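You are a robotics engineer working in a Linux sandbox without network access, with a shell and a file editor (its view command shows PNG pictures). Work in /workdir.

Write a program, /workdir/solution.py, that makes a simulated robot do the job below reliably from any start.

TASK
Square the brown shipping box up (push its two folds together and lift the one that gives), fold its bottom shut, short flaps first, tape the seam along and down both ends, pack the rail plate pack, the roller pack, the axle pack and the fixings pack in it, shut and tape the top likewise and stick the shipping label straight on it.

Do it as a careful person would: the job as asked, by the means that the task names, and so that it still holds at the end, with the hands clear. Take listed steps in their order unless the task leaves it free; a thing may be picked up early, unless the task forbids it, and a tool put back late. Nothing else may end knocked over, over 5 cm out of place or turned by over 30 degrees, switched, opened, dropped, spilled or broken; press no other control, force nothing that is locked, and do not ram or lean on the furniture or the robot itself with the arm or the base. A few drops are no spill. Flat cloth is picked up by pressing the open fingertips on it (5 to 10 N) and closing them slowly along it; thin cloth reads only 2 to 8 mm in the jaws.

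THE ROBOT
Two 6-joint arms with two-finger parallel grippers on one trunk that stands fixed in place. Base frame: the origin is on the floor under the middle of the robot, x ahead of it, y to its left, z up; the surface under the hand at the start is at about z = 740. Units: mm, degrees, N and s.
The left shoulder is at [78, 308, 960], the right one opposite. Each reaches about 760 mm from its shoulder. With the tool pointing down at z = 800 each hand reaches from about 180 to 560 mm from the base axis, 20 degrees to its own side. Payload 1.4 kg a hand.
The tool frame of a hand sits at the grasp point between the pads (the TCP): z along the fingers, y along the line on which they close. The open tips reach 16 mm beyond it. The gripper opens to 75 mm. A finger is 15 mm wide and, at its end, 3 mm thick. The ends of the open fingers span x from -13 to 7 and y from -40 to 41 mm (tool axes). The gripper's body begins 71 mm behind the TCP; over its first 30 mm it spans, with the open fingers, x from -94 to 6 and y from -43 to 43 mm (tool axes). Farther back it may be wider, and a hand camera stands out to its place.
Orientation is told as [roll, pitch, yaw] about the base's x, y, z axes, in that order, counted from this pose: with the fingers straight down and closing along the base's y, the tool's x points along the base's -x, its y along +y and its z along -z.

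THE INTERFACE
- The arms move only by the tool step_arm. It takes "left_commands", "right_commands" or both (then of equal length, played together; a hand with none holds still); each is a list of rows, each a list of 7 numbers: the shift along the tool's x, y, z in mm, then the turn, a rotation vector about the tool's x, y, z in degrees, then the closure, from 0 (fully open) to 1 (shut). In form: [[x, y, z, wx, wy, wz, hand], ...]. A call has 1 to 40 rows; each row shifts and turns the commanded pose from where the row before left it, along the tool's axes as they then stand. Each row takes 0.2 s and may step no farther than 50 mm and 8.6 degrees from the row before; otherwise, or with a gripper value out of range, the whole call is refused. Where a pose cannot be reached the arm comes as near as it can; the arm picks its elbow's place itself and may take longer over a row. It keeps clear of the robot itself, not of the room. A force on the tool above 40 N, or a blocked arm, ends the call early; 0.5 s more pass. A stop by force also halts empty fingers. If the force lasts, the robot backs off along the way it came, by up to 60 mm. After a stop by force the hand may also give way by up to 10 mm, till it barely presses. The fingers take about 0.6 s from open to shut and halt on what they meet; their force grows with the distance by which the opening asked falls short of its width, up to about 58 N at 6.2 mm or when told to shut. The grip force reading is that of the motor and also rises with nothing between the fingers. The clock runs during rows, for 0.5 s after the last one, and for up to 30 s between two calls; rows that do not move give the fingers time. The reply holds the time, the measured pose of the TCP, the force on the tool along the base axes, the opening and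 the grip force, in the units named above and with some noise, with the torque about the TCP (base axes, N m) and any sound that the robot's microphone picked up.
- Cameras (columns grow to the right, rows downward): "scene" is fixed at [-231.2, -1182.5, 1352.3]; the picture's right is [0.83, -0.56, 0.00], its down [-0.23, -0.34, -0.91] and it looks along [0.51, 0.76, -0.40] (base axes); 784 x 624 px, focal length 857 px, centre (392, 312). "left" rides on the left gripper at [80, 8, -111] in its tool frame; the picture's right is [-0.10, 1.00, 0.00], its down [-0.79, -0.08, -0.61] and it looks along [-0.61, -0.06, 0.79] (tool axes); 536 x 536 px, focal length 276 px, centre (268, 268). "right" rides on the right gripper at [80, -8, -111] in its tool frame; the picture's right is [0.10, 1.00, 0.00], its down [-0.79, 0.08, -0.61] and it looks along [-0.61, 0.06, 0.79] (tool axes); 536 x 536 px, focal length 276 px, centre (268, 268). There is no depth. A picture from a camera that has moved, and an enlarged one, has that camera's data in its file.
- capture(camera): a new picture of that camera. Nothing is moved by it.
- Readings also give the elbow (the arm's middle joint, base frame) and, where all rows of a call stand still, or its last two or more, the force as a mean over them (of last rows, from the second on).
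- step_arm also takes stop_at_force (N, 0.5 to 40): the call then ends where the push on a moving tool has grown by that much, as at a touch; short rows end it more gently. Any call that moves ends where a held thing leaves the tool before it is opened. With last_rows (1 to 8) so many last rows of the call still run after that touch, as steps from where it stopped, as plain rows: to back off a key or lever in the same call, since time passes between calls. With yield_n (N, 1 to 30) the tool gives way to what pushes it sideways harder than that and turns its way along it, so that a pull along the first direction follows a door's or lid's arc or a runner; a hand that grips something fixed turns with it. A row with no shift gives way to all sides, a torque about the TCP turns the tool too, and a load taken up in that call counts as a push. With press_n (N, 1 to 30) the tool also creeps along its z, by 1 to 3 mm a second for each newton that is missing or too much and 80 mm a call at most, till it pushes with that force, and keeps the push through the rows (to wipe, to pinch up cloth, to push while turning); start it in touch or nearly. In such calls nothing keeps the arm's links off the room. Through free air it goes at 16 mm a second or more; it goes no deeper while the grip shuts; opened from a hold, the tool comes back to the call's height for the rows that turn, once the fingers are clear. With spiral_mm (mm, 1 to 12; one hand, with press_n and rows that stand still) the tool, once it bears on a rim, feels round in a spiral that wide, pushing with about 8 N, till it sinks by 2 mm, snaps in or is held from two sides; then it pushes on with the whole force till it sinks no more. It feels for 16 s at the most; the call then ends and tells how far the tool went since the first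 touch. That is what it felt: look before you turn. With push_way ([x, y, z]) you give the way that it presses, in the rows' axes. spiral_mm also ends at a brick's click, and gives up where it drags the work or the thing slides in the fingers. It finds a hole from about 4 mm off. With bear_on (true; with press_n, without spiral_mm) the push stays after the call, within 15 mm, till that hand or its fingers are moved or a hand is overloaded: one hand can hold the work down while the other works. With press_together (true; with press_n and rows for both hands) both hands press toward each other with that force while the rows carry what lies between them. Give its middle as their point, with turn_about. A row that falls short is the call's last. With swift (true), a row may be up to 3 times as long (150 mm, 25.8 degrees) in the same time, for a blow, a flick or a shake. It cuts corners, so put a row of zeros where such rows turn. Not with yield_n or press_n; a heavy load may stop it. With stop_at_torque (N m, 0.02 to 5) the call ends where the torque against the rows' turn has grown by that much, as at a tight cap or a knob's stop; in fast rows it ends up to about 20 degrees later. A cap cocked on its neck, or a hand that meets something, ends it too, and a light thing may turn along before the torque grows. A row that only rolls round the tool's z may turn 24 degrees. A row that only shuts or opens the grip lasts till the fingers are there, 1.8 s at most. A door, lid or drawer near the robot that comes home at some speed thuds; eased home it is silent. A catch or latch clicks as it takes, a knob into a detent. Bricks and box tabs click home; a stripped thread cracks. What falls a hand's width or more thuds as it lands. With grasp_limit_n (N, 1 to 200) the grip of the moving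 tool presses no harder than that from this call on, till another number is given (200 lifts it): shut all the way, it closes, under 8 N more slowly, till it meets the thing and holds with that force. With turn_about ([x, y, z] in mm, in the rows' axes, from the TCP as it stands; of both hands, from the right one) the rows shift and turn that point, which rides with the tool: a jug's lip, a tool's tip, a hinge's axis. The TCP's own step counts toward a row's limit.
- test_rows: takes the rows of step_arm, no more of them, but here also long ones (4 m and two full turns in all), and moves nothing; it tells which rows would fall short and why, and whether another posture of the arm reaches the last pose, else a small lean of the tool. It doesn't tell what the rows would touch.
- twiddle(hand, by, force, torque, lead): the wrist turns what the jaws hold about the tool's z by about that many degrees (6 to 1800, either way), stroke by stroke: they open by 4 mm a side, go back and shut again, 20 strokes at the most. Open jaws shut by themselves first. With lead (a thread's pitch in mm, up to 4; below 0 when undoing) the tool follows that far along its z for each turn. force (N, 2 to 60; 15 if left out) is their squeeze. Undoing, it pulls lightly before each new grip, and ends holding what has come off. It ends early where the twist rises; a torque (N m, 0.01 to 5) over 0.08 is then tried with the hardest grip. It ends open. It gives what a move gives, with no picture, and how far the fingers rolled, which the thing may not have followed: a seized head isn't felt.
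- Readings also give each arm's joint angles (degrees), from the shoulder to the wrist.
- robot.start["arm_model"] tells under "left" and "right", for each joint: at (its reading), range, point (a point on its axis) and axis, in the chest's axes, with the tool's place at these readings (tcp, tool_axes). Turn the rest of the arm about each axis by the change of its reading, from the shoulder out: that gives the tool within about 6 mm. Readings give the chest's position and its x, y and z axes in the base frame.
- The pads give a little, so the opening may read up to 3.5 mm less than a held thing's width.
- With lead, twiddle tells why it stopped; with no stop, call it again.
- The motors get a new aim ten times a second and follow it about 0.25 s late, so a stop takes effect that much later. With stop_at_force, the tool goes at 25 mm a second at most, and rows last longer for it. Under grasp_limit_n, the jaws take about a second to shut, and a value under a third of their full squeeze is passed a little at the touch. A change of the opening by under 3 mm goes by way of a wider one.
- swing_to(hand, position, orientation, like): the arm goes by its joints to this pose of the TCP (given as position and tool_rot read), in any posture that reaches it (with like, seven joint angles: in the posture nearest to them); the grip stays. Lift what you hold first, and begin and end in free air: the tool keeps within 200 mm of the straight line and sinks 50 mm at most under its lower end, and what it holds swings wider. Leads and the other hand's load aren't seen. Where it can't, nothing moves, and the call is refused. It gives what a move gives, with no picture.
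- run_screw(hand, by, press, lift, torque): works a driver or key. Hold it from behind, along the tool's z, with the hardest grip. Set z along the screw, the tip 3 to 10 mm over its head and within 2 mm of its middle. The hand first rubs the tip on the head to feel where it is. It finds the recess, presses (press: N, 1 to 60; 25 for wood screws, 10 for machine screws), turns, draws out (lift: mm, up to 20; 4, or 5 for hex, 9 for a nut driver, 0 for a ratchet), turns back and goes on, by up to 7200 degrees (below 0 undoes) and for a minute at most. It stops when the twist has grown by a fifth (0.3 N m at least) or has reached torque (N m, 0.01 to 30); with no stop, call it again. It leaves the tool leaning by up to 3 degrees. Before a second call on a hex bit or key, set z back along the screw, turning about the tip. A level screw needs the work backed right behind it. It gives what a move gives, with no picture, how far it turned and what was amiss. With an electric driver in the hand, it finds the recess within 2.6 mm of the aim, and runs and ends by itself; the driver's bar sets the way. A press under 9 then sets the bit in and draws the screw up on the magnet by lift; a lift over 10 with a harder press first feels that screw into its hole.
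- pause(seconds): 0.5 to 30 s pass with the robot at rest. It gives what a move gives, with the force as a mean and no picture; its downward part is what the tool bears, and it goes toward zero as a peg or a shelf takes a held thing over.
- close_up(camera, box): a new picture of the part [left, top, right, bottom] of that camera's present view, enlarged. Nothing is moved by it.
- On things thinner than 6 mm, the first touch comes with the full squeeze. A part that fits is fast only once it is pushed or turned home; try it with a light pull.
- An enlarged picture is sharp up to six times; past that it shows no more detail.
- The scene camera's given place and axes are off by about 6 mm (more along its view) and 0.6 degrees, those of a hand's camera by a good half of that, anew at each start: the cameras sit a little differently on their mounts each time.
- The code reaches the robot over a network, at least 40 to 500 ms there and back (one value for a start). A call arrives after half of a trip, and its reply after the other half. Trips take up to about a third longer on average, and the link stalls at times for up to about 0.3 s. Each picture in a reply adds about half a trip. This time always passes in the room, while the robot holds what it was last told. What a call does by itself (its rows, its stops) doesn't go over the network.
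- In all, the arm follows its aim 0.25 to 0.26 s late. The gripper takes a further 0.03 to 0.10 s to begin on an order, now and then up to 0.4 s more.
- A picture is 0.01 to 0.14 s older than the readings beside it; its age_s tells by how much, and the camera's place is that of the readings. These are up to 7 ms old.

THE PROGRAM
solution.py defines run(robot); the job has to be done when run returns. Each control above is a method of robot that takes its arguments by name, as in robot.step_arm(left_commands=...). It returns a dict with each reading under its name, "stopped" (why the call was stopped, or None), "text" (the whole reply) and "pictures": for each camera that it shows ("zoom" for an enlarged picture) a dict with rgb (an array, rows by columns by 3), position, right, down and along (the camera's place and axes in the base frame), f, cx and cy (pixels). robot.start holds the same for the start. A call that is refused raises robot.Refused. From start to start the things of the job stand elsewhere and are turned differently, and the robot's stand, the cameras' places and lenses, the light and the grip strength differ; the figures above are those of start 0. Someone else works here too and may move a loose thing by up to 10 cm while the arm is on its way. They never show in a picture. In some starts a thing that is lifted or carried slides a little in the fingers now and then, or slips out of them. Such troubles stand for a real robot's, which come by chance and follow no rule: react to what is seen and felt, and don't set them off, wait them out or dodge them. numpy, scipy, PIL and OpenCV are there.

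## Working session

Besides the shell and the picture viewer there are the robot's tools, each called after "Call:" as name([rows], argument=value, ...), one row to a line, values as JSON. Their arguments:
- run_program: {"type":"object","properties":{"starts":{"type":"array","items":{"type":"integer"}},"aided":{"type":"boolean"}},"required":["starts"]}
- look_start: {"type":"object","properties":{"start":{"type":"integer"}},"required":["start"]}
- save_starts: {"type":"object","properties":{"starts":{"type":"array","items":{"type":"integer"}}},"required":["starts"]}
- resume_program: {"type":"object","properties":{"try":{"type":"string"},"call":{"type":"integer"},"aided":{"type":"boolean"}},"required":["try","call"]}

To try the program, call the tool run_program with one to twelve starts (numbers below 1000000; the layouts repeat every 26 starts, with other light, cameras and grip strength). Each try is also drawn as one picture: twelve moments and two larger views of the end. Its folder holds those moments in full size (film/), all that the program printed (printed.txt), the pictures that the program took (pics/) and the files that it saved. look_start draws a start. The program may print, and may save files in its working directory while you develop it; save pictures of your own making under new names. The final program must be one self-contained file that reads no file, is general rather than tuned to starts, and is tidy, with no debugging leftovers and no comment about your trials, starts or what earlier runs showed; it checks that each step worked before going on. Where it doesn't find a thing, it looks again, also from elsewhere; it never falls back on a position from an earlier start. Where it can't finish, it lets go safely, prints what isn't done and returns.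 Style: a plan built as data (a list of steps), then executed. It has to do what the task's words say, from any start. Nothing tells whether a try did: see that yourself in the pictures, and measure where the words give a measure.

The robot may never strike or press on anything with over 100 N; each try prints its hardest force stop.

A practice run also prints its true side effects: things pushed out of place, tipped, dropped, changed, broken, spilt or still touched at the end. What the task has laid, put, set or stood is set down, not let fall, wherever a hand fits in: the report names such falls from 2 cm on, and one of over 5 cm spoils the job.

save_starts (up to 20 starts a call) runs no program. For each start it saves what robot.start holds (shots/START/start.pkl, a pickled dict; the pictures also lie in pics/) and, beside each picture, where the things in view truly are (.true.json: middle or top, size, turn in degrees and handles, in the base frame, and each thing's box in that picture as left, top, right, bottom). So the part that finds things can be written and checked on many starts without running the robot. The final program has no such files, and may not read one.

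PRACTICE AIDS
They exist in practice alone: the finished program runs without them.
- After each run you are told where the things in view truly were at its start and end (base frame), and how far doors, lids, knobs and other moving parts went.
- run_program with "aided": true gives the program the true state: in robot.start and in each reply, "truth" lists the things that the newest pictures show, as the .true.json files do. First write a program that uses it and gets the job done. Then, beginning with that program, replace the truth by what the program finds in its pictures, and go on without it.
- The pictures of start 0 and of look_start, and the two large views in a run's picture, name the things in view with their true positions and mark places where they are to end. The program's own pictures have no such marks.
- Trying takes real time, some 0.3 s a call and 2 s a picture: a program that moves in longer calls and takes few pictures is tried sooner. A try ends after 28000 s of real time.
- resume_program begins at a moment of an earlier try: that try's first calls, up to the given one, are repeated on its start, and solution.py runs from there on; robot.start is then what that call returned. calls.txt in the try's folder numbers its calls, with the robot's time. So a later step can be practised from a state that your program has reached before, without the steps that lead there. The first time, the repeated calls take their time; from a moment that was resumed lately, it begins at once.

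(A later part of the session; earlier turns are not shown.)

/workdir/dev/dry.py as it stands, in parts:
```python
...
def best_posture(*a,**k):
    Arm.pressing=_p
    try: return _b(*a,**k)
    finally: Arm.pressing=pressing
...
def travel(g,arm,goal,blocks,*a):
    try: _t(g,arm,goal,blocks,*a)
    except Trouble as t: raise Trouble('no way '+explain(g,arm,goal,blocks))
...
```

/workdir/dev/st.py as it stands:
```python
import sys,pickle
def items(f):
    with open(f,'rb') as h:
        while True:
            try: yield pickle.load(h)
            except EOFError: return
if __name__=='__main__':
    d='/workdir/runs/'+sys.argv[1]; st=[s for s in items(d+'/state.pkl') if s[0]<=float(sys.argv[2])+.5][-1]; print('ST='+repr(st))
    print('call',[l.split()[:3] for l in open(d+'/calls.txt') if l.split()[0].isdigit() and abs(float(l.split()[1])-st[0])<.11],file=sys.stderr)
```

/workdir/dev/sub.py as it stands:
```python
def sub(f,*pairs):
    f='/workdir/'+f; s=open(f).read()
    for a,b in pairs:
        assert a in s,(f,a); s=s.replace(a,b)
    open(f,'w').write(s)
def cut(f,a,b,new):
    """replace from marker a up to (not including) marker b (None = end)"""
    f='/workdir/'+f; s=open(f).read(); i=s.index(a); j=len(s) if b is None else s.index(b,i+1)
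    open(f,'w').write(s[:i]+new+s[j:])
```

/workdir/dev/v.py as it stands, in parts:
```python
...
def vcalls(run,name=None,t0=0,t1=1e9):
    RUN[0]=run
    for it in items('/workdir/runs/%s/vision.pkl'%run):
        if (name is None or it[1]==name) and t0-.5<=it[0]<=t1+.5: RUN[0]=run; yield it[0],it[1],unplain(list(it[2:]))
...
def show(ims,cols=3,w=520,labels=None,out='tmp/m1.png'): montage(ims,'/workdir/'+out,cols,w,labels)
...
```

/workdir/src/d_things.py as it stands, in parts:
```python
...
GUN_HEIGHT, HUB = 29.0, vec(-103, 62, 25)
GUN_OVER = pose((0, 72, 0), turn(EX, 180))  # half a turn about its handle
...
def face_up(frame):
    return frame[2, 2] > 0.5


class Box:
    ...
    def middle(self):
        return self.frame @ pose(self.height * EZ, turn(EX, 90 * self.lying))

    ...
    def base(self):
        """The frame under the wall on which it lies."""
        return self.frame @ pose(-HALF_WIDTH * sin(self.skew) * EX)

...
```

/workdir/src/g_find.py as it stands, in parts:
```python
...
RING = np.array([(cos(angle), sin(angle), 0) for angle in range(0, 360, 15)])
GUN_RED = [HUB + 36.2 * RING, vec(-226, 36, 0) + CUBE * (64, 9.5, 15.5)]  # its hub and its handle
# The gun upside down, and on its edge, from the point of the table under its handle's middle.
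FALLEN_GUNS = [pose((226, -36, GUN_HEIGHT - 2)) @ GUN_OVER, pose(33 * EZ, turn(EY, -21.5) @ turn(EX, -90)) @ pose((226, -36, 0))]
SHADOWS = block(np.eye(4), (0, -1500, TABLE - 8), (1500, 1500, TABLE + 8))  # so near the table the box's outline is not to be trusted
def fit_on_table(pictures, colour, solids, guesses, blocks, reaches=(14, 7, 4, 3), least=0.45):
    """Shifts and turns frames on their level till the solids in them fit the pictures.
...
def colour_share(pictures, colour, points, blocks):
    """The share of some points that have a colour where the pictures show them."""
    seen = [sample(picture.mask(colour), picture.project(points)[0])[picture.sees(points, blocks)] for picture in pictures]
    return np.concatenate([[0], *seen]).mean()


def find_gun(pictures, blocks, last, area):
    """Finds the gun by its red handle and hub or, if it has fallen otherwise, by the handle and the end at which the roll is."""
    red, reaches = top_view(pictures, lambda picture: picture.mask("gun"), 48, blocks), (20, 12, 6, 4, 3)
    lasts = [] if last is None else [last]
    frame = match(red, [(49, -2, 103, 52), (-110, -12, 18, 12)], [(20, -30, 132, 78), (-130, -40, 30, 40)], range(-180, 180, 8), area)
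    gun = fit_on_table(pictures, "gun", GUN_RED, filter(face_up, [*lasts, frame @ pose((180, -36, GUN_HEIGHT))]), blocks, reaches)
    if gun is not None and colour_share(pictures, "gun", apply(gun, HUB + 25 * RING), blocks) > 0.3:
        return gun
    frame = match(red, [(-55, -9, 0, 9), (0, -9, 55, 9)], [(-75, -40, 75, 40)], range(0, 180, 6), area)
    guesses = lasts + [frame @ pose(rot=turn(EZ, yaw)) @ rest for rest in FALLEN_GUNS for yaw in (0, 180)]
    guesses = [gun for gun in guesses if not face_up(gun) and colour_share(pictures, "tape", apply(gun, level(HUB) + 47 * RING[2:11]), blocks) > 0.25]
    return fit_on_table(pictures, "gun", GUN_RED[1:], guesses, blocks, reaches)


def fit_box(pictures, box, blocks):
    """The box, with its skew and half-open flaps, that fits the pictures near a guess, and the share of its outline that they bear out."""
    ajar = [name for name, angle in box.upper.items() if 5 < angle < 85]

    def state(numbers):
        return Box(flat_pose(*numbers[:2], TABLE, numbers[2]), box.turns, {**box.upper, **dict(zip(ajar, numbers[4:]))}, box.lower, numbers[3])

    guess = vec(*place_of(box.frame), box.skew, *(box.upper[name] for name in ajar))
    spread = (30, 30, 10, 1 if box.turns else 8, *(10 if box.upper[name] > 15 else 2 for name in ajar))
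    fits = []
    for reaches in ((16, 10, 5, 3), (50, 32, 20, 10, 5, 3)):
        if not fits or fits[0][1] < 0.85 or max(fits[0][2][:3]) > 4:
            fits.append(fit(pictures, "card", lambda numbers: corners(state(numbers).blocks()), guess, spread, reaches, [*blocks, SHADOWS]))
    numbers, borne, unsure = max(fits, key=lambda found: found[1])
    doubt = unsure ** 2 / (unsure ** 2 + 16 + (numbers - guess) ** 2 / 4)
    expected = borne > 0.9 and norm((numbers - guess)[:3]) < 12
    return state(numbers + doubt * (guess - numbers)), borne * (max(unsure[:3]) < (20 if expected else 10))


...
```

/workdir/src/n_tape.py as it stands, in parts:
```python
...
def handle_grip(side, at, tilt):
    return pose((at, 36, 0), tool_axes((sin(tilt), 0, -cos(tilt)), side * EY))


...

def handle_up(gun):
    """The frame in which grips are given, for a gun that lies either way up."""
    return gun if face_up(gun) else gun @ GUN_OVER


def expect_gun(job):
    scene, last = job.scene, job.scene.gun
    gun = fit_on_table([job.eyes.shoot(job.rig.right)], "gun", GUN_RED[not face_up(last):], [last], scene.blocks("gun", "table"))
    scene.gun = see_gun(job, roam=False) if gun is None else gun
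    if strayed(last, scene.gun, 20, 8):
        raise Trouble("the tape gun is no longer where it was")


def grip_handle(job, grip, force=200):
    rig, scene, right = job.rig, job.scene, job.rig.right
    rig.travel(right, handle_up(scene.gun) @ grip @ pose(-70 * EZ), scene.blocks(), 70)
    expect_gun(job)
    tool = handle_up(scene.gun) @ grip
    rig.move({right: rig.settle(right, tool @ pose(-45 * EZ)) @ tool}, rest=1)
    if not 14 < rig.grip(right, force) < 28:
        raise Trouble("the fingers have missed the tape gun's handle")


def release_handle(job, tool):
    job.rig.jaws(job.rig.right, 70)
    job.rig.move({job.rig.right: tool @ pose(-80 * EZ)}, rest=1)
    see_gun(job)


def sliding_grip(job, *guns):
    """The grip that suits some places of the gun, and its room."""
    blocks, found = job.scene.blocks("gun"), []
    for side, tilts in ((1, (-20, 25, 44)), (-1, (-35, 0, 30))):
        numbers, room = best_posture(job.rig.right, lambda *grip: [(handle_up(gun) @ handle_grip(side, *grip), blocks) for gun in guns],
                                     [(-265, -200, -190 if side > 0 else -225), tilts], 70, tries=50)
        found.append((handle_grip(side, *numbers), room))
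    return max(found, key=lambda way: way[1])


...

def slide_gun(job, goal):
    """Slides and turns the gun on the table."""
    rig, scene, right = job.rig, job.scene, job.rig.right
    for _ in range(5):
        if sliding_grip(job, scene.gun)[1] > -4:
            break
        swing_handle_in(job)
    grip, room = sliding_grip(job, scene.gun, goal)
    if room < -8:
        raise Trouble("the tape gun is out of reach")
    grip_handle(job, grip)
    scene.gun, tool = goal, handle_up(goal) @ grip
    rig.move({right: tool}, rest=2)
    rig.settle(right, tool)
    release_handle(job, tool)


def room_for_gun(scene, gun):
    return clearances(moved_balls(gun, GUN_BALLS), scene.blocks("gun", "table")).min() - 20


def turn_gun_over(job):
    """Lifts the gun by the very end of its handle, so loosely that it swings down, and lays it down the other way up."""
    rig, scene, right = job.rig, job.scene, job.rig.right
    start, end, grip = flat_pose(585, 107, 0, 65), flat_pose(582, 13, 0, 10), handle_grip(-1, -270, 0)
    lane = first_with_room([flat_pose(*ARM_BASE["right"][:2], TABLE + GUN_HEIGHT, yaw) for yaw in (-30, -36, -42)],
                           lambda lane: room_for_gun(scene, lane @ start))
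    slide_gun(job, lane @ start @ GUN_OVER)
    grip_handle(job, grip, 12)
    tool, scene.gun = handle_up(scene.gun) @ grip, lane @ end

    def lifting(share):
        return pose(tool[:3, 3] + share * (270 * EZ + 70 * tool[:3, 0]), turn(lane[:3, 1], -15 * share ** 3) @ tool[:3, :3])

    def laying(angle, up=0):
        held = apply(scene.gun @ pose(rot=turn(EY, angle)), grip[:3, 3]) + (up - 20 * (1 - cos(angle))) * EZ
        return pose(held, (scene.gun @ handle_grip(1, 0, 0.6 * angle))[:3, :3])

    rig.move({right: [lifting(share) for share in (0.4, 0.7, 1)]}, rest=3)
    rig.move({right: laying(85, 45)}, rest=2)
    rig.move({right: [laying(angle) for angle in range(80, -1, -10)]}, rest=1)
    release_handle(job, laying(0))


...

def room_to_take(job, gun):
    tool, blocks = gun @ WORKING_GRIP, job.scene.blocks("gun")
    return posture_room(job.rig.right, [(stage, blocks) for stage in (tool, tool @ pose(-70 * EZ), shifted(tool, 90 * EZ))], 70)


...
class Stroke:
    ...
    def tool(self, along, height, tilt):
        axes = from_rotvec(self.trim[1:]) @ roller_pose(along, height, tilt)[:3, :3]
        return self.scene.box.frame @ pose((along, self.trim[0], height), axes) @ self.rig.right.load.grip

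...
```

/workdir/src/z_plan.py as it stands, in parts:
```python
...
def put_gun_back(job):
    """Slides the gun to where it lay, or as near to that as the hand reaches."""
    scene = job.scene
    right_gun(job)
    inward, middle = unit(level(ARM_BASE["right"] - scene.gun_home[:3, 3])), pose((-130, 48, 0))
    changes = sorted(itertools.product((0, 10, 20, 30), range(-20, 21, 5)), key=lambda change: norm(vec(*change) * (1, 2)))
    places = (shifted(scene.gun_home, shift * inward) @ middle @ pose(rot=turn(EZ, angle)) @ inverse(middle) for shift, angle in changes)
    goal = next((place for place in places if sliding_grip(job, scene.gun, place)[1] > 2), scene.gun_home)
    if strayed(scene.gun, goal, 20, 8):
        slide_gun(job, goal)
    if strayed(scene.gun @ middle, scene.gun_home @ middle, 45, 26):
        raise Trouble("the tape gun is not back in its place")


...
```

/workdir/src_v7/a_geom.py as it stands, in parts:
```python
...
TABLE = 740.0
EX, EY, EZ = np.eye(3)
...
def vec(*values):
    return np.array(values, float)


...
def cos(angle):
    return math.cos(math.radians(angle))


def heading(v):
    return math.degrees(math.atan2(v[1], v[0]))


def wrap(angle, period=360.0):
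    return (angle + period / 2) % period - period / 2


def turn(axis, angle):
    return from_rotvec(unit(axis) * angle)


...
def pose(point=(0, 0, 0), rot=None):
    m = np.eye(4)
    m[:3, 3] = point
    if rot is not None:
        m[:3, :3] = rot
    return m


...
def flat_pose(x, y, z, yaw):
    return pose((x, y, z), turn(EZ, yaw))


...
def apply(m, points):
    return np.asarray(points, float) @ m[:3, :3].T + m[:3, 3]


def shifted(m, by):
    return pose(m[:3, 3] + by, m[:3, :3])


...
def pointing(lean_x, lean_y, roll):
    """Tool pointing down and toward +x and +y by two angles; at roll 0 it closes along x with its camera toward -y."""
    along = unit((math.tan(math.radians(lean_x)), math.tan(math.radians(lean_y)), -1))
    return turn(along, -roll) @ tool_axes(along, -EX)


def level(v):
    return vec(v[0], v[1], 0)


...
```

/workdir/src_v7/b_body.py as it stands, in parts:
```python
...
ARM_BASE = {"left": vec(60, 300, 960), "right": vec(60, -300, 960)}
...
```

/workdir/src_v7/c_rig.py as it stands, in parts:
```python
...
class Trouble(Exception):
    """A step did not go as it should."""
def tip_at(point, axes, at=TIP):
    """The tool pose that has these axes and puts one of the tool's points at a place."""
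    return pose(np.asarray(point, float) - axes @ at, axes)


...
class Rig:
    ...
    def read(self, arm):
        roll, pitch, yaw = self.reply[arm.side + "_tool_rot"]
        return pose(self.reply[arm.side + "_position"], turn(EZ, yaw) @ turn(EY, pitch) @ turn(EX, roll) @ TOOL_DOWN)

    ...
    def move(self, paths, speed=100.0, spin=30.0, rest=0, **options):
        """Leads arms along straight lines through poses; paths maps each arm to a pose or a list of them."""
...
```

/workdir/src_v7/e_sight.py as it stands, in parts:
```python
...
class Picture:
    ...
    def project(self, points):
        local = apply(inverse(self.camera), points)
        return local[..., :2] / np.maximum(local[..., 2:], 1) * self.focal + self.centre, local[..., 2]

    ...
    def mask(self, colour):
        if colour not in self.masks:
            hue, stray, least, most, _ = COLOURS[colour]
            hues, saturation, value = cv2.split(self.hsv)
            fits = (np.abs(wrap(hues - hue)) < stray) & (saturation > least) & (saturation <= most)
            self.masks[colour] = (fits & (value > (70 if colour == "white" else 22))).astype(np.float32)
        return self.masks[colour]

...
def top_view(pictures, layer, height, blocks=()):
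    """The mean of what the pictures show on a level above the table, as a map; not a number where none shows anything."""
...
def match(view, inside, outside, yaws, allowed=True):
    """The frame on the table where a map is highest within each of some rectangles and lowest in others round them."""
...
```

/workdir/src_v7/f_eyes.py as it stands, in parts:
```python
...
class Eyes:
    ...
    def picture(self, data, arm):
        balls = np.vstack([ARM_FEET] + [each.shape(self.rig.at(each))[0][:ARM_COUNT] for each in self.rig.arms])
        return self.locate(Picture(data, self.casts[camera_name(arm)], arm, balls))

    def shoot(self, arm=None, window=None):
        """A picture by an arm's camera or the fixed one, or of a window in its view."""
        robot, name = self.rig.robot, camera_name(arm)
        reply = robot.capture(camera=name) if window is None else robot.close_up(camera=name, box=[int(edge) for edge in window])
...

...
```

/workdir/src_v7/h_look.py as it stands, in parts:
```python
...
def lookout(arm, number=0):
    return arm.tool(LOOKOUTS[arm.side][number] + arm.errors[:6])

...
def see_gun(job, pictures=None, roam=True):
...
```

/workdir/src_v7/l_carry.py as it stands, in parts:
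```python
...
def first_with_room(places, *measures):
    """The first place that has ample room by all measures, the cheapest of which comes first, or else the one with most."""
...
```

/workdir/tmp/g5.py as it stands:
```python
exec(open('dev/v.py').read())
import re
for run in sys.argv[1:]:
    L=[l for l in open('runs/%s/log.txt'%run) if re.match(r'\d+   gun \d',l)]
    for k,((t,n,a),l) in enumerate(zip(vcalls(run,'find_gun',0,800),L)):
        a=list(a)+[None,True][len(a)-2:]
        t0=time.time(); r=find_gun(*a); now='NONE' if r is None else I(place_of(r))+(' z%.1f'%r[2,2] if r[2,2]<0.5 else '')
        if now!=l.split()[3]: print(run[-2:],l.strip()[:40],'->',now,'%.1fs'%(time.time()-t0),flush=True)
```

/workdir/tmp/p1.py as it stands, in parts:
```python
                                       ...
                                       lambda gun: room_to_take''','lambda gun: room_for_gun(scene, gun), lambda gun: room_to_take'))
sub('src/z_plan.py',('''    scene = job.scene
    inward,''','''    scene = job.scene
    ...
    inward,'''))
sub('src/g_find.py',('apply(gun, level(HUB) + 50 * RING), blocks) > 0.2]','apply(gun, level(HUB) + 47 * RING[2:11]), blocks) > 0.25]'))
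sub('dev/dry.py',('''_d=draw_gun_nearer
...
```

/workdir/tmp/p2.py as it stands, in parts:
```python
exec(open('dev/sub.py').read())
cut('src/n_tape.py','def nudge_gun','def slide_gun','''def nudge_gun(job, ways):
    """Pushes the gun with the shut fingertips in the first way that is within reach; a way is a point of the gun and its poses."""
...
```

```bash
cd /workdir && for s in 4 2 17; do echo == $s; sed -n '/DONE/,$p' runs/065_start$s/log.txt | grep -v "pack \|see_pack\|look_again\|let_go\| box \|see_gun (" | cut -c1-170 | head -60; done
```

```text
== 4
71 DONE
71 == far (104)
119   gun 2 515,-404,83 err 3,3,1 q0.95/2.1
135   gun 2 662,-447,72 err 1,2,1 q0.94/3.1
135 snap 22
135 == back (154)
153   gun 2 673,-526,26 err 3,2,1 q0.96/2.8
170   gun 2 595,-457,41 err 2,1,1 q0.98/1.9
193   gun 2 597,-459,41 err 2,0,0 q0.99/1.7
193 == edge (206)
204 !! why [q-44,42,78,58,8,97 spare21 ball39:45 vs 280,450,31 other506] [q-30,67,103,-84,10,113 spare4 ball40:-9 vs 86,215,182 other502]
204 !! Trouble: there is no free way for the right arm @edge>travel
204 snap 32
204 == back (216)
205 !! sound travel heard: thud
205   gun 2 609,-433,50 err 1,-1,0 q0.97/1.7
205 !! Trouble: the tape gun is no longer where it was @back>take_gun>grip_handle>expect_gun
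216   gun 2 611,-432,50 err 3,0,0 q0.95/1.6
223   gun 3 610,-429,50 err 2,2,0 q0.97/2.5
223 == back (241)
249   gun 2 611,-432,50 err 3,0,0 q0.96/1.6
249 snap 44
249 == turn_gun_over (266)
269   gun 2 620,-495,36 err 2,1,1 q0.99/1.9
304   gun 2 609,-515,-20 err 0,3,0 q0.97/3.1
304 gun z -1.0
304 == put_gun_back (321)
322   gun 2 NONE q0.25/5.3 []
322   gun 3 NONE q0.31/5.2 []
331   gun 3 NONE q0.25/9.5 []
338   gun 6 NONE q0.43/3.4 []
350   gun 9 NONE q0.27/4.5 []
363   gun 12 NONE q0.40/2.5 []
363 !! Trouble: the tape gun is not to be seen @put_gun_back>right_gun>turn_gun_over>slide_gun>release_handle>see_gun>seek
373   gun 3 NONE q0.25/9.6 []
373   gun 3 NONE q0.25/9.6 []
382   gun 3 NONE q0.25/10.2 []
388   gun 6 NONE q0.43/3.4 []
401   gun 9 NONE q0.26/4.1 []
414   gun 12 NONE q0.43/2.5 []
414 !! Trouble: the tape gun is not to be seen @see_gun>seek
414 == put_gun_back (441)
434   gun 3 NONE q0.32/3.9 []
434   gun 3 NONE q0.37/3.8 []
444   gun 3 NONE q0.35/7.9 []
451   gun 6 NONE q0.38/5.2 []
463   gun 9 NONE q0.45/2.6 []
477   gun 12 NONE q0.43/2.4 []
477 !! Trouble: the tape gun is not to be seen @put_gun_back>right_gun>turn_gun_over>slide_gun>release_handle>see_gun>seek
486   gun 3 NONE q0.35/7.5 []
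486   gun 3 NONE q0.35/7.5 []
495   gun 3 NONE q0.35/7.9 []
502   gun 6 NONE q0.33/5.2 []
514   gun 9 NONE q0.44/2.7 []
527   gun 12 NONE q0.41/2.4 []
527 !! Trouble: the tape gun is not to be seen @see_gun>seek
527 == put_gun_back (569)
548   gun 3 NONE q0.31/3.4 []
548   gun 3 NONE q0.40/3.7 []
558   gun 3 NONE q0.55/5.1 []
== 2
65 DONE
65 == far (98)
110   gun 2 519,-468,63 err 1,-1,1 q1.00/2.0
126   gun 2 635,-524,62 err 2,3,0 q0.93/2.5
126 snap 22
126 == back (146)
142   gun 2 627,-605,15 err 1,2,0 q0.98/2.4
157   gun 1 649,-517,30 err 2,0,0 q1.00/1.5
178   gun 2 649,-523,29 err 0,-4,0 q0.96/1.8
178 == edge (194)
200   gun 2 NONE q0.40/5.4 []
200   gun 3 693,-425,40 err 1,0,-1 q1.00/3.0
200 gun z 5.697164482498256e-17
200 snap 36
200 == back (222)
218   gun 2 727,-465,33  q0.28/14.9
218 !! Trouble: the tape gun does not lie on its plate @back>take_gun>right_gun
223   gun 3 794,-534,17  q0.52/4.7
223 == back (245)
234   gun 1 NONE q0.29/2.8 []
234   gun 3 NONE q0.29/3.3 []
234 !! Trouble: the tape gun is not to be seen @back>take_gun>slide_gun>grip_handle>expect_gun>see_gun>seek
242   gun 3 798,-535,16  q0.45/4.7
242 == back (273)
253   gun 2 NONE q0.33/3.1 []
253   gun 3 NONE q0.39/3.2 []
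253 !! Trouble: the tape gun is not to be seen @back>take_gun>slide_gun>grip_handle>expect_gun>see_gun>seek
262   gun 3 798,-537,16  q0.48/4.7
262 == back (300)
272   gun 2 NONE q0.27/3.0 []
272   gun 3 NONE q0.36/3.3 []
272 !! Trouble: the tape gun is not to be seen @back>take_gun>slide_gun>grip_handle>expect_gun>see_gun>seek
281   gun 3 798,-537,16  q0.53/4.7
281 == back (327)
291   gun 1 NONE q0.33/2.7 []
291   gun 3 NONE q0.35/3.4 []
291 !! Trouble: the tape gun is not to be seen @back>take_gun>slide_gun>grip_handle>expect_gun>see_gun>seek
300   gun 3 800,-536,16  q0.45/4.6
300 == back (354)
310   gun 2 NONE q0.32/3.0 []
310   gun 3 NONE q0.37/3.2 []
310 !! Trouble: the tape gun is not to be seen @back>take_gun>slide_gun>grip_handle>expect_gun>see_gun>seek
319   gun 3 798,-537,16  q0.47/4.7
319 snap 85
319 == turn_gun_over (387)
330   gun 1 NONE q0.37/2.5 []
330   gun 3 NONE q0.37/3.2 []
330 !! Trouble: the tape gun is not to be seen @turn_gun_over>slide_gun>grip_handle>expect_gun>see_gun>seek
330 gun z 1.0
330 == put_gun_back (397)
335   gun 1 NONE q0.37/2.5 []
335   gun 3 NONE q0.37/3.2 []
335 !! Trouble: the tape gun is not to be seen @put_gun_back>slide_gun>grip_handle>expect_gun>see_gun>seek
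344   gun 3 798,-537,16  q0.48/4.7
344 == put_gun_back (421)
355   gun 1 NONE q0.35/2.7 []
355   gun 3 NONE q0.37/3.2 []
355 !! Trouble: the tape gun is not to be seen @put_gun_back>slide_gun>grip_handle>expect_gun>see_gun>seek
364   gun 3 798,-537,16  q0.51/4.8
364 == put_gun_back (447)
== 17
70 DONE
70 == far (107)
70 !! Trouble: the tape gun is out of reach @far>slide_gun
70 snap 17
70 == back (123)
117   gun 2 600,-475,40 err 3,2,0 q0.97/2.6
140   gun 1 602,-478,41 err 4,-3,0 q0.97/1.4
140 == edge (164)
163   gun 3 755,-415,35  q0.39/5.5
163 gun z -1.0
163 snap 27
163 == back (189)
180   gun 2 763,-411,13  q0.94/2.9
197   gun 2 764,-436,-12  q0.91/3.6
211   gun 2 768,-422,-1  q0.95/3.1
228   gun 2 766,-437,-14  q0.91/3.6
243   gun 2 770,-421,-2  q0.94/3.2
243 !! Trouble: the tape gun is out of reach @back>take_gun>right_gun>turn_gun_over>slide_gun
249   gun 3 770,-422,-2  q0.94/3.1
249 == back (270)
273   gun 2 764,-492,-17  q0.92/3.4
273 !! Trouble: the tape gun does not lie on its plate @back>take_gun>right_gun
279   gun 3 763,-494,-18  q0.92/3.4
279 == back (300)
302   gun 2 671,-703,-45  q0.96/2.8
320   gun 1 599,-440,40 err 3,2,0 q1.00/1.7
343   gun 1 601,-446,40 err 3,-2,0 q0.98/1.4
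343 snap 52
343 == turn_gun_over (360)
362   gun 2 618,-496,36 err 2,1,0 q0.99/2.0
397   gun 2 616,-515,-19 err 2,2,0 q0.83/2.8
397 gun z -1.0
397 == put_gun_back (414)
414   gun 2 NONE q0.26/7.2 []
414   gun 3 NONE q0.12/7.2 []
423   gun 3 583,-438,33 err 0,2,-2 q0.94/3.3
457   gun 2 576,-585,-20 err 4,3,0 q0.96/2.0
457 !! why [q-28,27,103,53,-1,-11 spare34 ball39:49 vs 280,450,31 other505] [q-35,-4,161,-17,10,-15 spare14 ball25:-23 vs 280,450,31 other496]
457 !! Trouble: there is no free way for the right arm @put_gun_back>slide_gun>grip_handle>travel
464   gun 3 575,-585,-20 err 3,3,0 q0.99/2.1
464 == put_gun_back (490)
464 !! why [q-25,-3,81,77,0,0 spare10 ball39:49 vs 280,450,31 other498] [q-36,-4,161,-17,10,-15 spare14 ball25:-24 vs 280,450,31 other496]
464 !! Trouble: there is no free way for the right arm @put_gun_back>slide_gun>grip_handle>travel
476   gun 3 575,-586,-20 err 3,2,0 q1.00/2.1
476 == put_gun_back (508)
476 !! why [q-25,-3,81,77,0,0 spare10 ball39:49 vs 280,450,31 other498] [q-36,-4,161,-17,10,-15 spare13 ball25:-24 vs 280,450,31 other496]
476 !! Trouble: there is no free way for the right arm @put_gun_back>slide_gun>grip_handle>travel
488   gun 3 575,-586,-20 err 3,2,0 q0.99/2.1
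488 == put_gun_back (525)
488 !! why [q-25,-3,81,77,0,0 spare10 ball39:49 vs 280,450,31 other498] [q-36,-4,161,-17,10,-15 spare14 ball25:-24 vs 280,450,31 other496]
488 !! Trouble: there is no free way for the right arm @put_gun_back>slide_gun>grip_handle>travel
500   gun 3 575,-586,-20 err 3,2,0 q0.99/2.1
500 == put_gun_back (542)
500 !! why [q-25,-3,81,77,0,0 spare10 ball39:49 vs 280,450,31 other498] [q-36,-4,161,-17,10,-15 spare13 ball25:-24 vs 280,450,31 other496]
500 !! Trouble: there is no free way for the right arm @put_gun_back>slide_gun>grip_handle>travel
512   gun 3 575,-586,-20 err 3,2,0 q1.00/2.1
512 == put_gun_back (557)
512 !! why [q-25,-3,81,77,0,0 spare10 ball39:49 vs 280,450,31 other498] [q-36,-4,161,-17,10,-15 spare13 ball25:-24 vs 280,450,31 other496]
512 !! Trouble: there is no free way for the right arm @put_gun_back>slide_gun>grip_handle>travel
524   gun 3 575,-585,-20 err 3,3,0 q1.00/2.1
```

```bash
cd /workdir && cat > tmp/h1.py <<'EOF'
exec(open('dev/v.py').read())
ims=[]; lab=[]
for run,t0,k in (('065_start4',322,-1),('065_start4',331,-1),('065_start2',200,-1),('065_start2',218,-1),('065_start2',223,-1),('065_start2',234,-1),('065_start17',163,-1),('065_start17',180,-1),('065_start17',273,-1),('065_start17',414,-1)):
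    t,n,a=list(vcalls(run,'find_gun',t0,t0))[-1]
    p=a[0][k]; im=p.raw[...,::-1].copy(); r=find_gun(*a)
    for G,c in ((a[2],(0,255,0)),(r,(255,0,0))):
        if G is not None:
            for q in p.project(apply(G,np.vstack(GUN_RED)))[0]: cv2.circle(im,tuple(np.int32(np.clip(q,-999,9999))),1,c,-1)
            for q in p.project(apply(G,level(HUB) + 47 * RING[2:11]))[0]: cv2.circle(im,tuple(np.int32(np.clip(q,-999,9999))),2,c,1)
    ims.append(im[:330,60:476]); lab.append('%s %d'%(run[-2:],t0))
show(ims,5,400,lab)
EOF
python3 tmp/h1.py
```

```text
(no output)
```

View /workdir/tmp/m1.png

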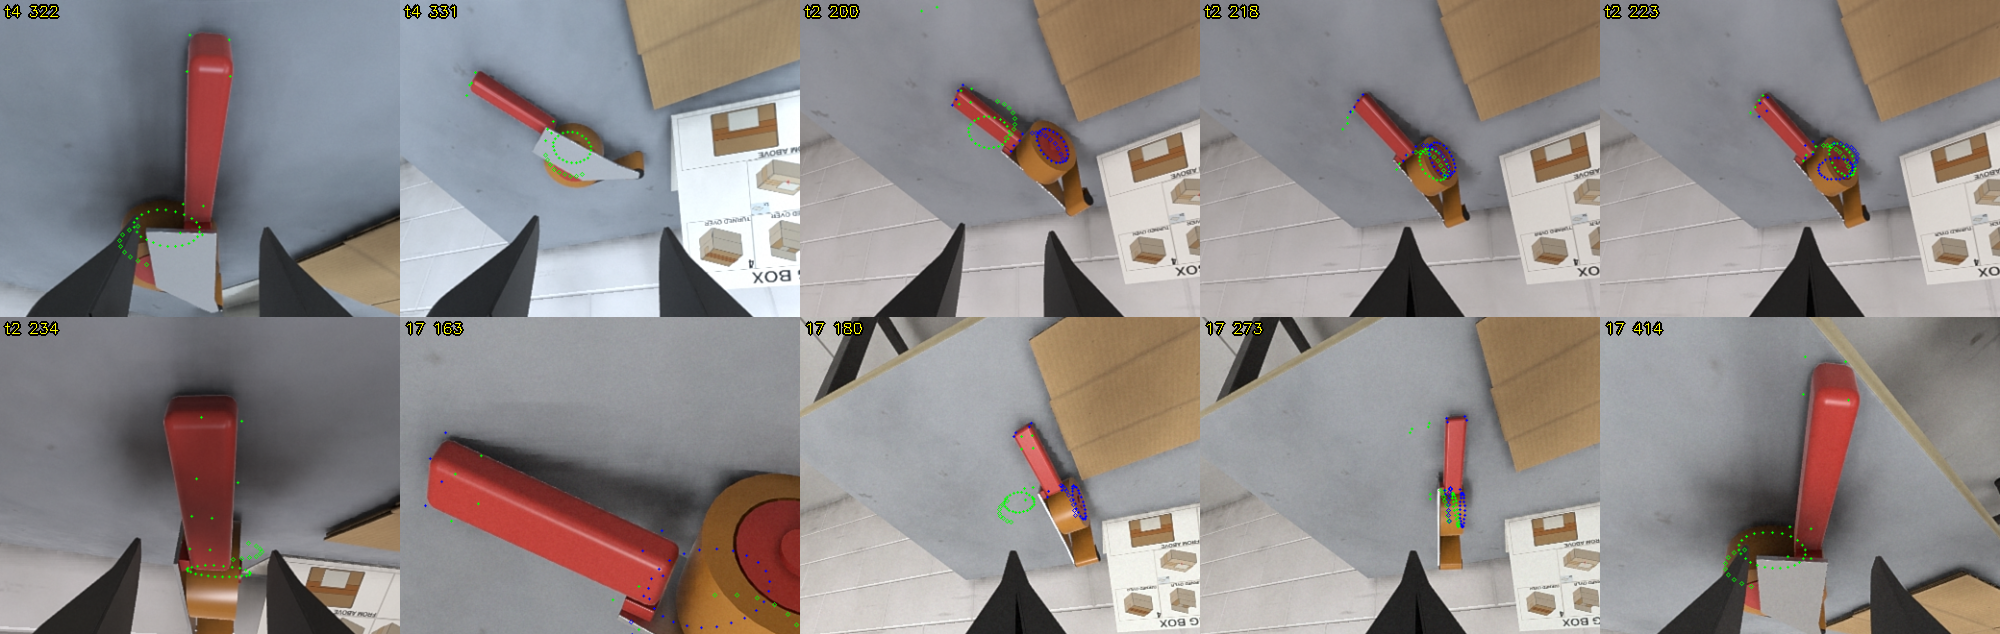

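```bash
cd /workdir && grep -n "def find_gun" -A14 src/g_find.py && cat > tmp/p3.py <<'EOF'
exec(open('dev/sub.py').read())
cut('src/g_find.py','def find_gun','def fit_box','''def find_gun(pictures, blocks, last, area):
    """Finds the gun by its red hub and handle or, as it may have fallen any way up, by its handle and by where its roll is."""
    red, reaches = top_view(pictures, lambda picture: picture.mask("gun"), 48, blocks), (20, 12, 6, 4, 3)
    lasts = [] if last is None else [last]
    frame = match(red, [(49, -2, 103, 52), (-110, -12, 18, 12)], [(20, -30, 132, 78), (-130, -40, 30, 40)], range(-180, 180, 8), area)
    gun = fit_on_table(pictures, "gun", GUN_RED, filter(face_up, [*lasts, frame @ pose((180, -36, GUN_HEIGHT))]), blocks, reaches, 0.65)
    if gun is not None and colour_share(pictures, "gun", apply(gun, HUB + 25 * RING), blocks) > 0.3:
        return gun

    def roll_share(gun, ring):
        return colour_share(pictures, "tape", apply(gun, level(HUB) + 48 * ring), blocks)

    frame = match(red, [(-55, -9, 0, 9), (0, -9, 55, 9)], [(-75, -40, 75, 40)], range(0, 180, 6), area)
    guesses = lasts + [frame @ pose(rot=turn(EZ, yaw)) @ rest for rest in (GUN_UPSIDE_DOWN, GUN_ON_EDGE) for yaw in (0, 180)]
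    gun = fit_on_table(pictures, "gun", GUN_RED[1:], [gun for gun in guesses if roll_share(gun, RING) > 0.05], blocks, reaches, 0.6)
    return gun @ GUN_OVER if gun is not None and gun[2, 2] < -0.5 and roll_share(gun @ GUN_OVER, RING[4:9]) > 0.3 else gun


''')
sub('src/g_find.py',('''FALLEN_GUNS = [pose((226, -36, GUN_HEIGHT - 2)) @ GUN_OVER, pose(33 * EZ, turn(EY, -21.5) @ turn(EX, -90)) @ pose((226, -36, 0))]''',
'''GUN_UPSIDE_DOWN = pose((226, -36, GUN_HEIGHT - 2)) @ GUN_OVER
GUN_ON_EDGE = pose(33 * EZ, turn(EY, -21.5) @ turn(EX, -90)) @ pose((226, -36, 0))'''),('# The gun upside down, and on its edge, from the point of the table under its handle\'s middle.','# How it may lie after a fall, from the point of the table under its handle\'s middle.'))
cut('src/n_tape.py','def handle_up','def expect_gun','''def handle_up(gun):
    """The frame in which grips are given, for a gun that lies any way up."""
    return max((gun @ pose(36 * EY, turn(EX, angle)) @ pose(-36 * EY) for angle in (0, 90, 180)), key=lambda frame: frame[2, 2])


''')
cut('src/n_tape.py','def sliding_grip','def slide_gun','''def sliding_grip(job, *goals):
    """The grip that suits the gun where it lies and at some goals, and its room."""
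    blocks, found = job.scene.blocks("gun"), []
    stages = [(handle_up(gun), pose(-back * EZ)) for back in (0, 75) for gun in (job.scene.gun, *goals)]
    for side, tilts in ((1, (-20, 25, 44)), (-1, (-35, 0, 30))):
        numbers, room = best_posture(job.rig.right, lambda *grip: [(gun @ handle_grip(side, *grip) @ back, blocks) for gun, back in stages],
                                     [(-265, -200, -190 if side > 0 else -225), tilts], 70, tries=50)
        found.append((handle_grip(side, *numbers), room))
    return max(found, key=lambda way: way[1])


def swing_handle_in(job):
    """Pushes the gun round by its handle or its nose, as far as the shut fingertips reach, so that the handle comes toward the robot."""
    rig, scene, right = job.rig, job.scene, job.rig.right
    pivot, blocks = apply(scene.gun, (-120, 52, 0)), scene.blocks()
    away = wrap(heading(scene.gun[:3, 0]) - heading(pivot - ARM_BASE["right"]))

    def pushing(gun, up, *lean):
        tip = apply(gun, point) + up * EZ
        return tip_at(tip, turn(EZ, heading(tip - ARM_BASE["right"])) @ pointing(*lean))

    for most, point in itertools.product((50, 30, 12), ((-255, 36, 0), (-4, 3, 0))):
        guns = [pose(pivot, turn(EZ, -np.sign(away) * angle)) @ shifted(scene.gun, -pivot) for angle in np.linspace(-20, min(most, abs(away)), 7)]
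        stages = [(guns[-1], 0, scene.blocks("gun") + [(guns[-1] @ pose(level(HUB)), vec(46, 46, 25))]), (guns[0], 0, blocks), (guns[0], 70, blocks)]
        lean, room = best_posture(right, lambda *lean: [(pushing(gun, up, *lean), near) for gun, up, near in stages],
                                  [(-10, 25, 65), (-25, 0, 25), (-25, 90, 205)], tries=50)
        if room > 0:
            break
    else:
        raise Trouble("the tape gun is out of reach")
    rig.travel(right, pushing(guns[0], 70, *lean), blocks, 0)
    scene.gun = guns[-1]
    rig.move({right: [pushing(gun, -6, *lean) for gun in (*guns, guns[-2])] + [pushing(guns[-2], 70, *lean)]}, speed=50, rest=1)
    rig.travel(right, lookout(right), scene.blocks())
    see_gun(job, [job.eyes.shoot(arm) for arm in (None, right)])


''')
cut('src/n_tape.py','def turn_gun_over','def room_to_take','''def turn_gun_over(job, lane):
    """Lifts the gun by the very end of its handle, so loosely that it swings down, and lays it down the other way up."""
    rig, scene, right = job.rig, job.scene, job.rig.right
    grip = handle_grip(-1, -270, 0)
    grip_handle(job, grip, 12)
    tool, scene.gun = handle_up(scene.gun) @ grip, lane @ flat_pose(582, 13, GUN_HEIGHT, 10)

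    def lifting(share):
        return pose(tool[:3, 3] + share * (270 * EZ + 70 * tool[:3, 0]), turn(lane[:3, 1], -15 * share ** 3) @ tool[:3, :3])

    def laying(angle, up=0):
        held = apply(scene.gun @ pose(rot=turn(EY, angle)), grip[:3, 3]) + (up - 20 * (1 - cos(angle))) * EZ
        return pose(held, (scene.gun @ handle_grip(1, 0, 0.6 * angle))[:3, :3])

    rig.move({right: [lifting(share) for share in (0.4, 0.7, 1)]}, rest=3)
    rig.move({right: laying(85, 45)}, rest=2)
    rig.move({right: [laying(angle) for angle in range(80, -1, -10)]}, rest=1)
    release_handle(job, laying(0))


def right_gun(job):
    """Lays a gun that has fallen back on its plate; there is a free lane for that, out from the arm's base."""
    scene = job.scene
    if face_up(scene.gun):
        return
    lane = first_with_room([flat_pose(*ARM_BASE["right"][:2], TABLE, yaw) for yaw in (-30, -36, -42)],
                           lambda lane: room_for_gun(scene, lane @ flat_pose(585, 107, GUN_HEIGHT, 65) @ GUN_OVER))
    if scene.gun[2, 2] > -0.5:
        slide_gun(job, lane @ pose(420 * EX, turn(EX, 40)) @ pose(25 * EY) @ GUN_ON_EDGE)
    if scene.gun[2, 2] < -0.5:
        slide_gun(job, lane @ flat_pose(585, 107, GUN_HEIGHT, 65) @ GUN_OVER)
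    if scene.gun[2, 2] < -0.5:
        turn_gun_over(job, lane)
    if scene.gun[2, 2] < 0.9:
        raise Trouble("the tape gun does not lie on its plate")


''')
sub('src/n_tape.py',('sliding_grip(job, scene.gun)[1]','sliding_grip(job)[1]'),('sliding_grip(job, scene.gun, goal)','sliding_grip(job, goal)'),('if not 14 < rig.grip(right, force) < 28:','if not 14 < rig.grip(right, force) < 38:'))
sub('src/z_plan.py',('sliding_grip(job, scene.gun, place)','sliding_grip(job, place)'))
EOF
python3 tmp/p3.py; (python3 tmp/g5.py 065_start4 065_start2 064_start2 | cut -c1-90 | awk 'NR<60') & (python3 tmp/g5.py 065_start17 063_start72 063_start70 063_start56 063_start57 063_start58 063_start69 063_start75 057_start39 > tmp/o2.txt); wait; cut -c1-90 tmp/o2.txt | head -50
```

```text
66:def find_gun(pictures, blocks, last, area):
67-    """Finds the gun by its red handle and hub or, if it has fallen otherwise, by the handle and the end at which the roll is."""
68-    red, reaches = top_view(pictures, lambda picture: picture.mask("gun"), 48, blocks), (20, 12, 6, 4, 3)
69-    lasts = [] if last is None else [last]
70-    frame = match(red, [(49, -2, 103, 52), (-110, -12, 18, 12)], [(20, -30, 132, 78), (-130, -40, 30, 40)], range(-180, 180, 8), area)
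71-    gun = fit_on_table(pictures, "gun", GUN_RED, filter(face_up, [*lasts, frame @ pose((180, -36, GUN_HEIGHT))]), blocks, reaches)
72-    if gun is not None and colour_share(pictures, "gun", apply(gun, HUB + 25 * RING), blocks) > 0.3:
73-        return gun
74-    frame = match(red, [(-55, -9, 0, 9), (0, -9, 55, 9)], [(-75, -40, 75, 40)], range(0, 180, 6), area)
75-    guesses = lasts + [frame @ pose(rot=turn(EZ, yaw)) @ rest for rest in FALLEN_GUNS for yaw in (0, 180)]
76-    guesses = [gun for gun in guesses if not face_up(gun) and colour_share(pictures, "tape", apply(gun, level(HUB) + 47 * RING[2:11]), blocks) > 0.25]
77-    return fit_on_table(pictures, "gun", GUN_RED[1:], guesses, blocks, reaches)
78-
79-
80-def fit_box(pictures, box, blocks):
t4 304   gun 2 609,-515,-20 err 0,3,0 q0.97 -> 609,-515,-20 z-1.0 2.0s
t4 322   gun 2 NONE q0.25/5.3 [] -> 575,-437,36 z-1.0 1.8s
t4 322   gun 3 NONE q0.31/5.2 [] -> 574,-436,36 z-1.0 1.8s
t4 331   gun 3 NONE q0.25/9.5 [] -> 580,-439,34 z-1.0 1.9s
t4 338   gun 6 NONE q0.43/3.4 [] -> 578,-436,34 z-1.0 2.2s
t4 350   gun 9 NONE q0.27/4.5 [] -> 576,-434,35 z-1.0 2.7s
t4 363   gun 12 NONE q0.40/2.5 [] -> 579,-437,34 z-1.0 2.9s
t4 373   gun 3 NONE q0.25/9.6 [] -> 581,-440,33 z-1.0 1.7s
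t4 373   gun 3 NONE q0.25/9.6 [] -> 580,-438,34 z-1.0 2.0s
t4 382   gun 3 NONE q0.25/10.2 [] -> 580,-440,33 z-1.0 1.7s
t4 388   gun 6 NONE q0.43/3.4 [] -> 578,-436,34 z-1.0 2.2s
t4 401   gun 9 NONE q0.26/4.1 [] -> 576,-434,35 z-1.0 2.7s
t4 414   gun 12 NONE q0.43/2.5 [] -> 578,-436,35 z-1.0 2.4s
t4 434   gun 3 NONE q0.32/3.9 [] -> 582,-440,33 z-1.0 1.8s
t4 434   gun 3 NONE q0.37/3.8 [] -> 581,-439,33 z-1.0 1.7s
t4 444   gun 3 NONE q0.35/7.9 [] -> 582,-440,32 z-1.0 1.7s
t4 451   gun 6 NONE q0.38/5.2 [] -> 582,-439,32 z-1.0 2.2s
t4 463   gun 9 NONE q0.45/2.6 [] -> 582,-439,32 z-1.0 2.5s
t4 477   gun 12 NONE q0.43/2.4 [] -> 582,-438,32 z-1.0 3.0s
t4 486   gun 3 NONE q0.35/7.5 [] -> 582,-439,32 z-1.0 1.9s
t4 486   gun 3 NONE q0.35/7.5 [] -> 582,-440,32 z-1.0 2.0s
t4 495   gun 3 NONE q0.35/7.9 [] -> 582,-439,32 z-1.0 2.0s
t4 502   gun 6 NONE q0.33/5.2 [] -> 582,-438,32 z-1.0 2.6s
t4 514   gun 9 NONE q0.44/2.7 [] -> 582,-439,32 z-1.0 2.3s
t4 527   gun 12 NONE q0.41/2.4 [] -> 583,-439,32 z-1.0 3.0s
t4 548   gun 3 NONE q0.31/3.4 [] -> 580,-440,34 z-1.0 2.0s
t4 548   gun 3 NONE q0.40/3.7 [] -> 578,-438,34 z-1.0 1.9s
t4 558   gun 3 NONE q0.55/5.1 [] -> 581,-439,32 z-1.0 2.0s
t4 565   gun 6 NONE q0.43/4.2 [] -> 581,-438,33 z-1.0 2.7s
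t4 577   gun 9 NONE q0.43/2.7 [] -> 580,-437,33 z-1.0 3.2s
t4 591   gun 12 NONE q0.40/2.5 [] -> 581,-439,33 z-1.0 3.4s
t4 601   gun 3 NONE q0.37/8.3 [] -> 581,-439,32 z-1.0 2.0s
t4 601   gun 3 NONE q0.31/8.4 [] -> 581,-439,33 z-1.0 2.0s
t4 609   gun 3 NONE q0.33/8.4 [] -> 581,-439,32 z-1.0 2.4s
t4 616   gun 6 NONE q0.35/4.6 [] -> 581,-438,33 z-1.0 2.4s
t4 628   gun 9 NONE q0.44/2.6 [] -> 581,-438,33 z-1.0 2.6s
t4 642   gun 12 NONE q0.43/2.5 [] -> 581,-437,33 z-1.0 3.0s
t4 662   gun 3 NONE q0.33/3.5 [] -> 580,-440,34 z-1.0 2.0s
t4 662   gun 3 NONE q0.40/3.6 [] -> 578,-439,34 z-1.0 2.0s
t4 673   gun 3 NONE q0.33/8.4 [] -> 582,-440,32 z-1.0 2.1s
t4 680   gun 6 NONE q0.41/4.3 [] -> 581,-438,33 z-1.0 2.2s
t4 692   gun 9 NONE q0.47/2.8 [] -> 580,-437,33 z-1.0 3.1s
t4 706   gun 12 NONE q0.42/2.5 [] -> 581,-438,33 z-1.0 3.5s
t4 716   gun 3 NONE q0.29/8.1 [] -> 581,-440,32 z-1.0 2.5s
t4 716   gun 3 NONE q0.31/8.3 [] -> 582,-441,32 z-1.0 2.1s
t4 724   gun 3 NONE q0.27/8.8 [] -> 582,-441,32 z-1.0 2.1s
t4 731   gun 6 NONE q0.39/4.1 [] -> 581,-439,33 z-1.0 2.5s
t4 744   gun 9 NONE q0.43/2.7 [] -> 581,-439,33 z-1.0 2.7s
t4 757   gun 12 NONE q0.41/2.4 [] -> 581,-438,33 z-1.0 3.3s
t4 777   gun 3 NONE q0.33/3.6 [] -> 581,-439,34 z-1.0 2.1s
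t4 777   gun 3 NONE q0.41/3.7 [] -> 578,-439,34 z-1.0 1.8s
t4 788   gun 3 NONE q0.33/8.2 [] -> 582,-440,32 z-1.0 2.2s
t4 795   gun 6 NONE q0.40/4.3 [] -> 581,-438,33 z-1.0 2.4s
t2 200   gun 3 693,-425,40 err 1,0,-1 q1.00 -> 773,-487,25 1.8s
t2 218   gun 2 727,-465,33  q0.28/14.9 -> 490,-485,177 z0.0 2.2s
t2 223   gun 3 794,-534,17  q0.52/4.7 -> 732,-475,28 z0.0 2.2s
t2 242   gun 3 798,-535,16  q0.45/4.7 -> 800,-539,16 2.1s
t2 262   gun 3 798,-537,16  q0.48/4.7 -> 800,-541,15 2.0s
t2 281   gun 3 798,-537,16  q0.53/4.7 -> 800,-541,15 1.9s
17 163   gun 3 755,-415,35  q0.39/5.5 -> 755,-415,35 z-1.0 1.8s
17 180   gun 2 763,-411,13  q0.94/2.9 -> 763,-411,13 z0.0 1.8s
17 197   gun 2 764,-436,-12  q0.91/3.6 -> 764,-436,-12 z0.0 1.8s
17 211   gun 2 768,-422,-1  q0.95/3.1 -> 767,-424,-1 z0.0 1.8s
17 228   gun 2 766,-437,-14  q0.91/3.6 -> 766,-437,-14 z0.0 1.8s
17 243   gun 2 770,-421,-2  q0.94/3.2 -> 769,-425,-3 z0.0 1.8s
17 249   gun 3 770,-422,-2  q0.94/3.1 -> 769,-424,-3 z0.0 1.8s
17 273   gun 2 764,-492,-17  q0.92/3.4 -> 764,-492,-17 z0.0 1.7s
17 279   gun 3 763,-494,-18  q0.92/3.4 -> 763,-494,-18 z0.0 1.8s
17 397   gun 2 616,-515,-19 err 2,2,0 q0.83 -> 592,-582,-19 1.7s
17 414   gun 2 NONE q0.26/7.2 [] -> 578,-437,35 z-1.0 2.0s
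17 414   gun 3 NONE q0.12/7.2 [] -> 577,-436,35 z-1.0 2.0s
17 423   gun 3 583,-438,33 err 0,2,-2 q0.94 -> 583,-438,33 z-1.0 1.8s
72 680   gun 3 NONE q0.20/9.3 [] -> 675,-240,90 z-1.0 2.1s
72 680   gun 3 NONE q0.19/9.7 [] -> 677,-239,90 z-1.0 2.2s
72 689   gun 3 NONE q0.20/9.2 [] -> 677,-239,90 z-1.0 2.0s
72 695   gun 6 NONE q0.23/6.5 [] -> 672,-240,91 z-1.0 2.2s
72 707   gun 9 NONE q0.26/5.5 [] -> 673,-241,90 z-1.0 2.4s
72 720   gun 12 NONE q0.28/4.3 [] -> 675,-240,90 z-1.0 3.1s
72 790   gun 3 NONE q0.20/9.3 [] -> 680,-238,89 z-1.0 1.7s
72 790   gun 3 NONE q0.18/9.4 [] -> 680,-238,89 z-1.0 1.9s
72 798   gun 3 NONE q0.18/9.2 [] -> 677,-239,90 z-1.0 2.0s
39 65   gun 16 750,-569,-7  q0.92/0.8 -> 751,-568,-6 2.3s
39 352   gun 3 NONE q0.60/11.8 [] -> 751,-568,-6 1.1s
39 352   gun 3 NONE q0.65/11.9 [] -> 751,-568,-6 1.1s
39 384   gun 2 NONE q0.74/10.4 [] -> 602,-436,41 1.0s
39 384   gun 3 NONE q0.74/10.4 [] -> 601,-435,41 1.4s
```

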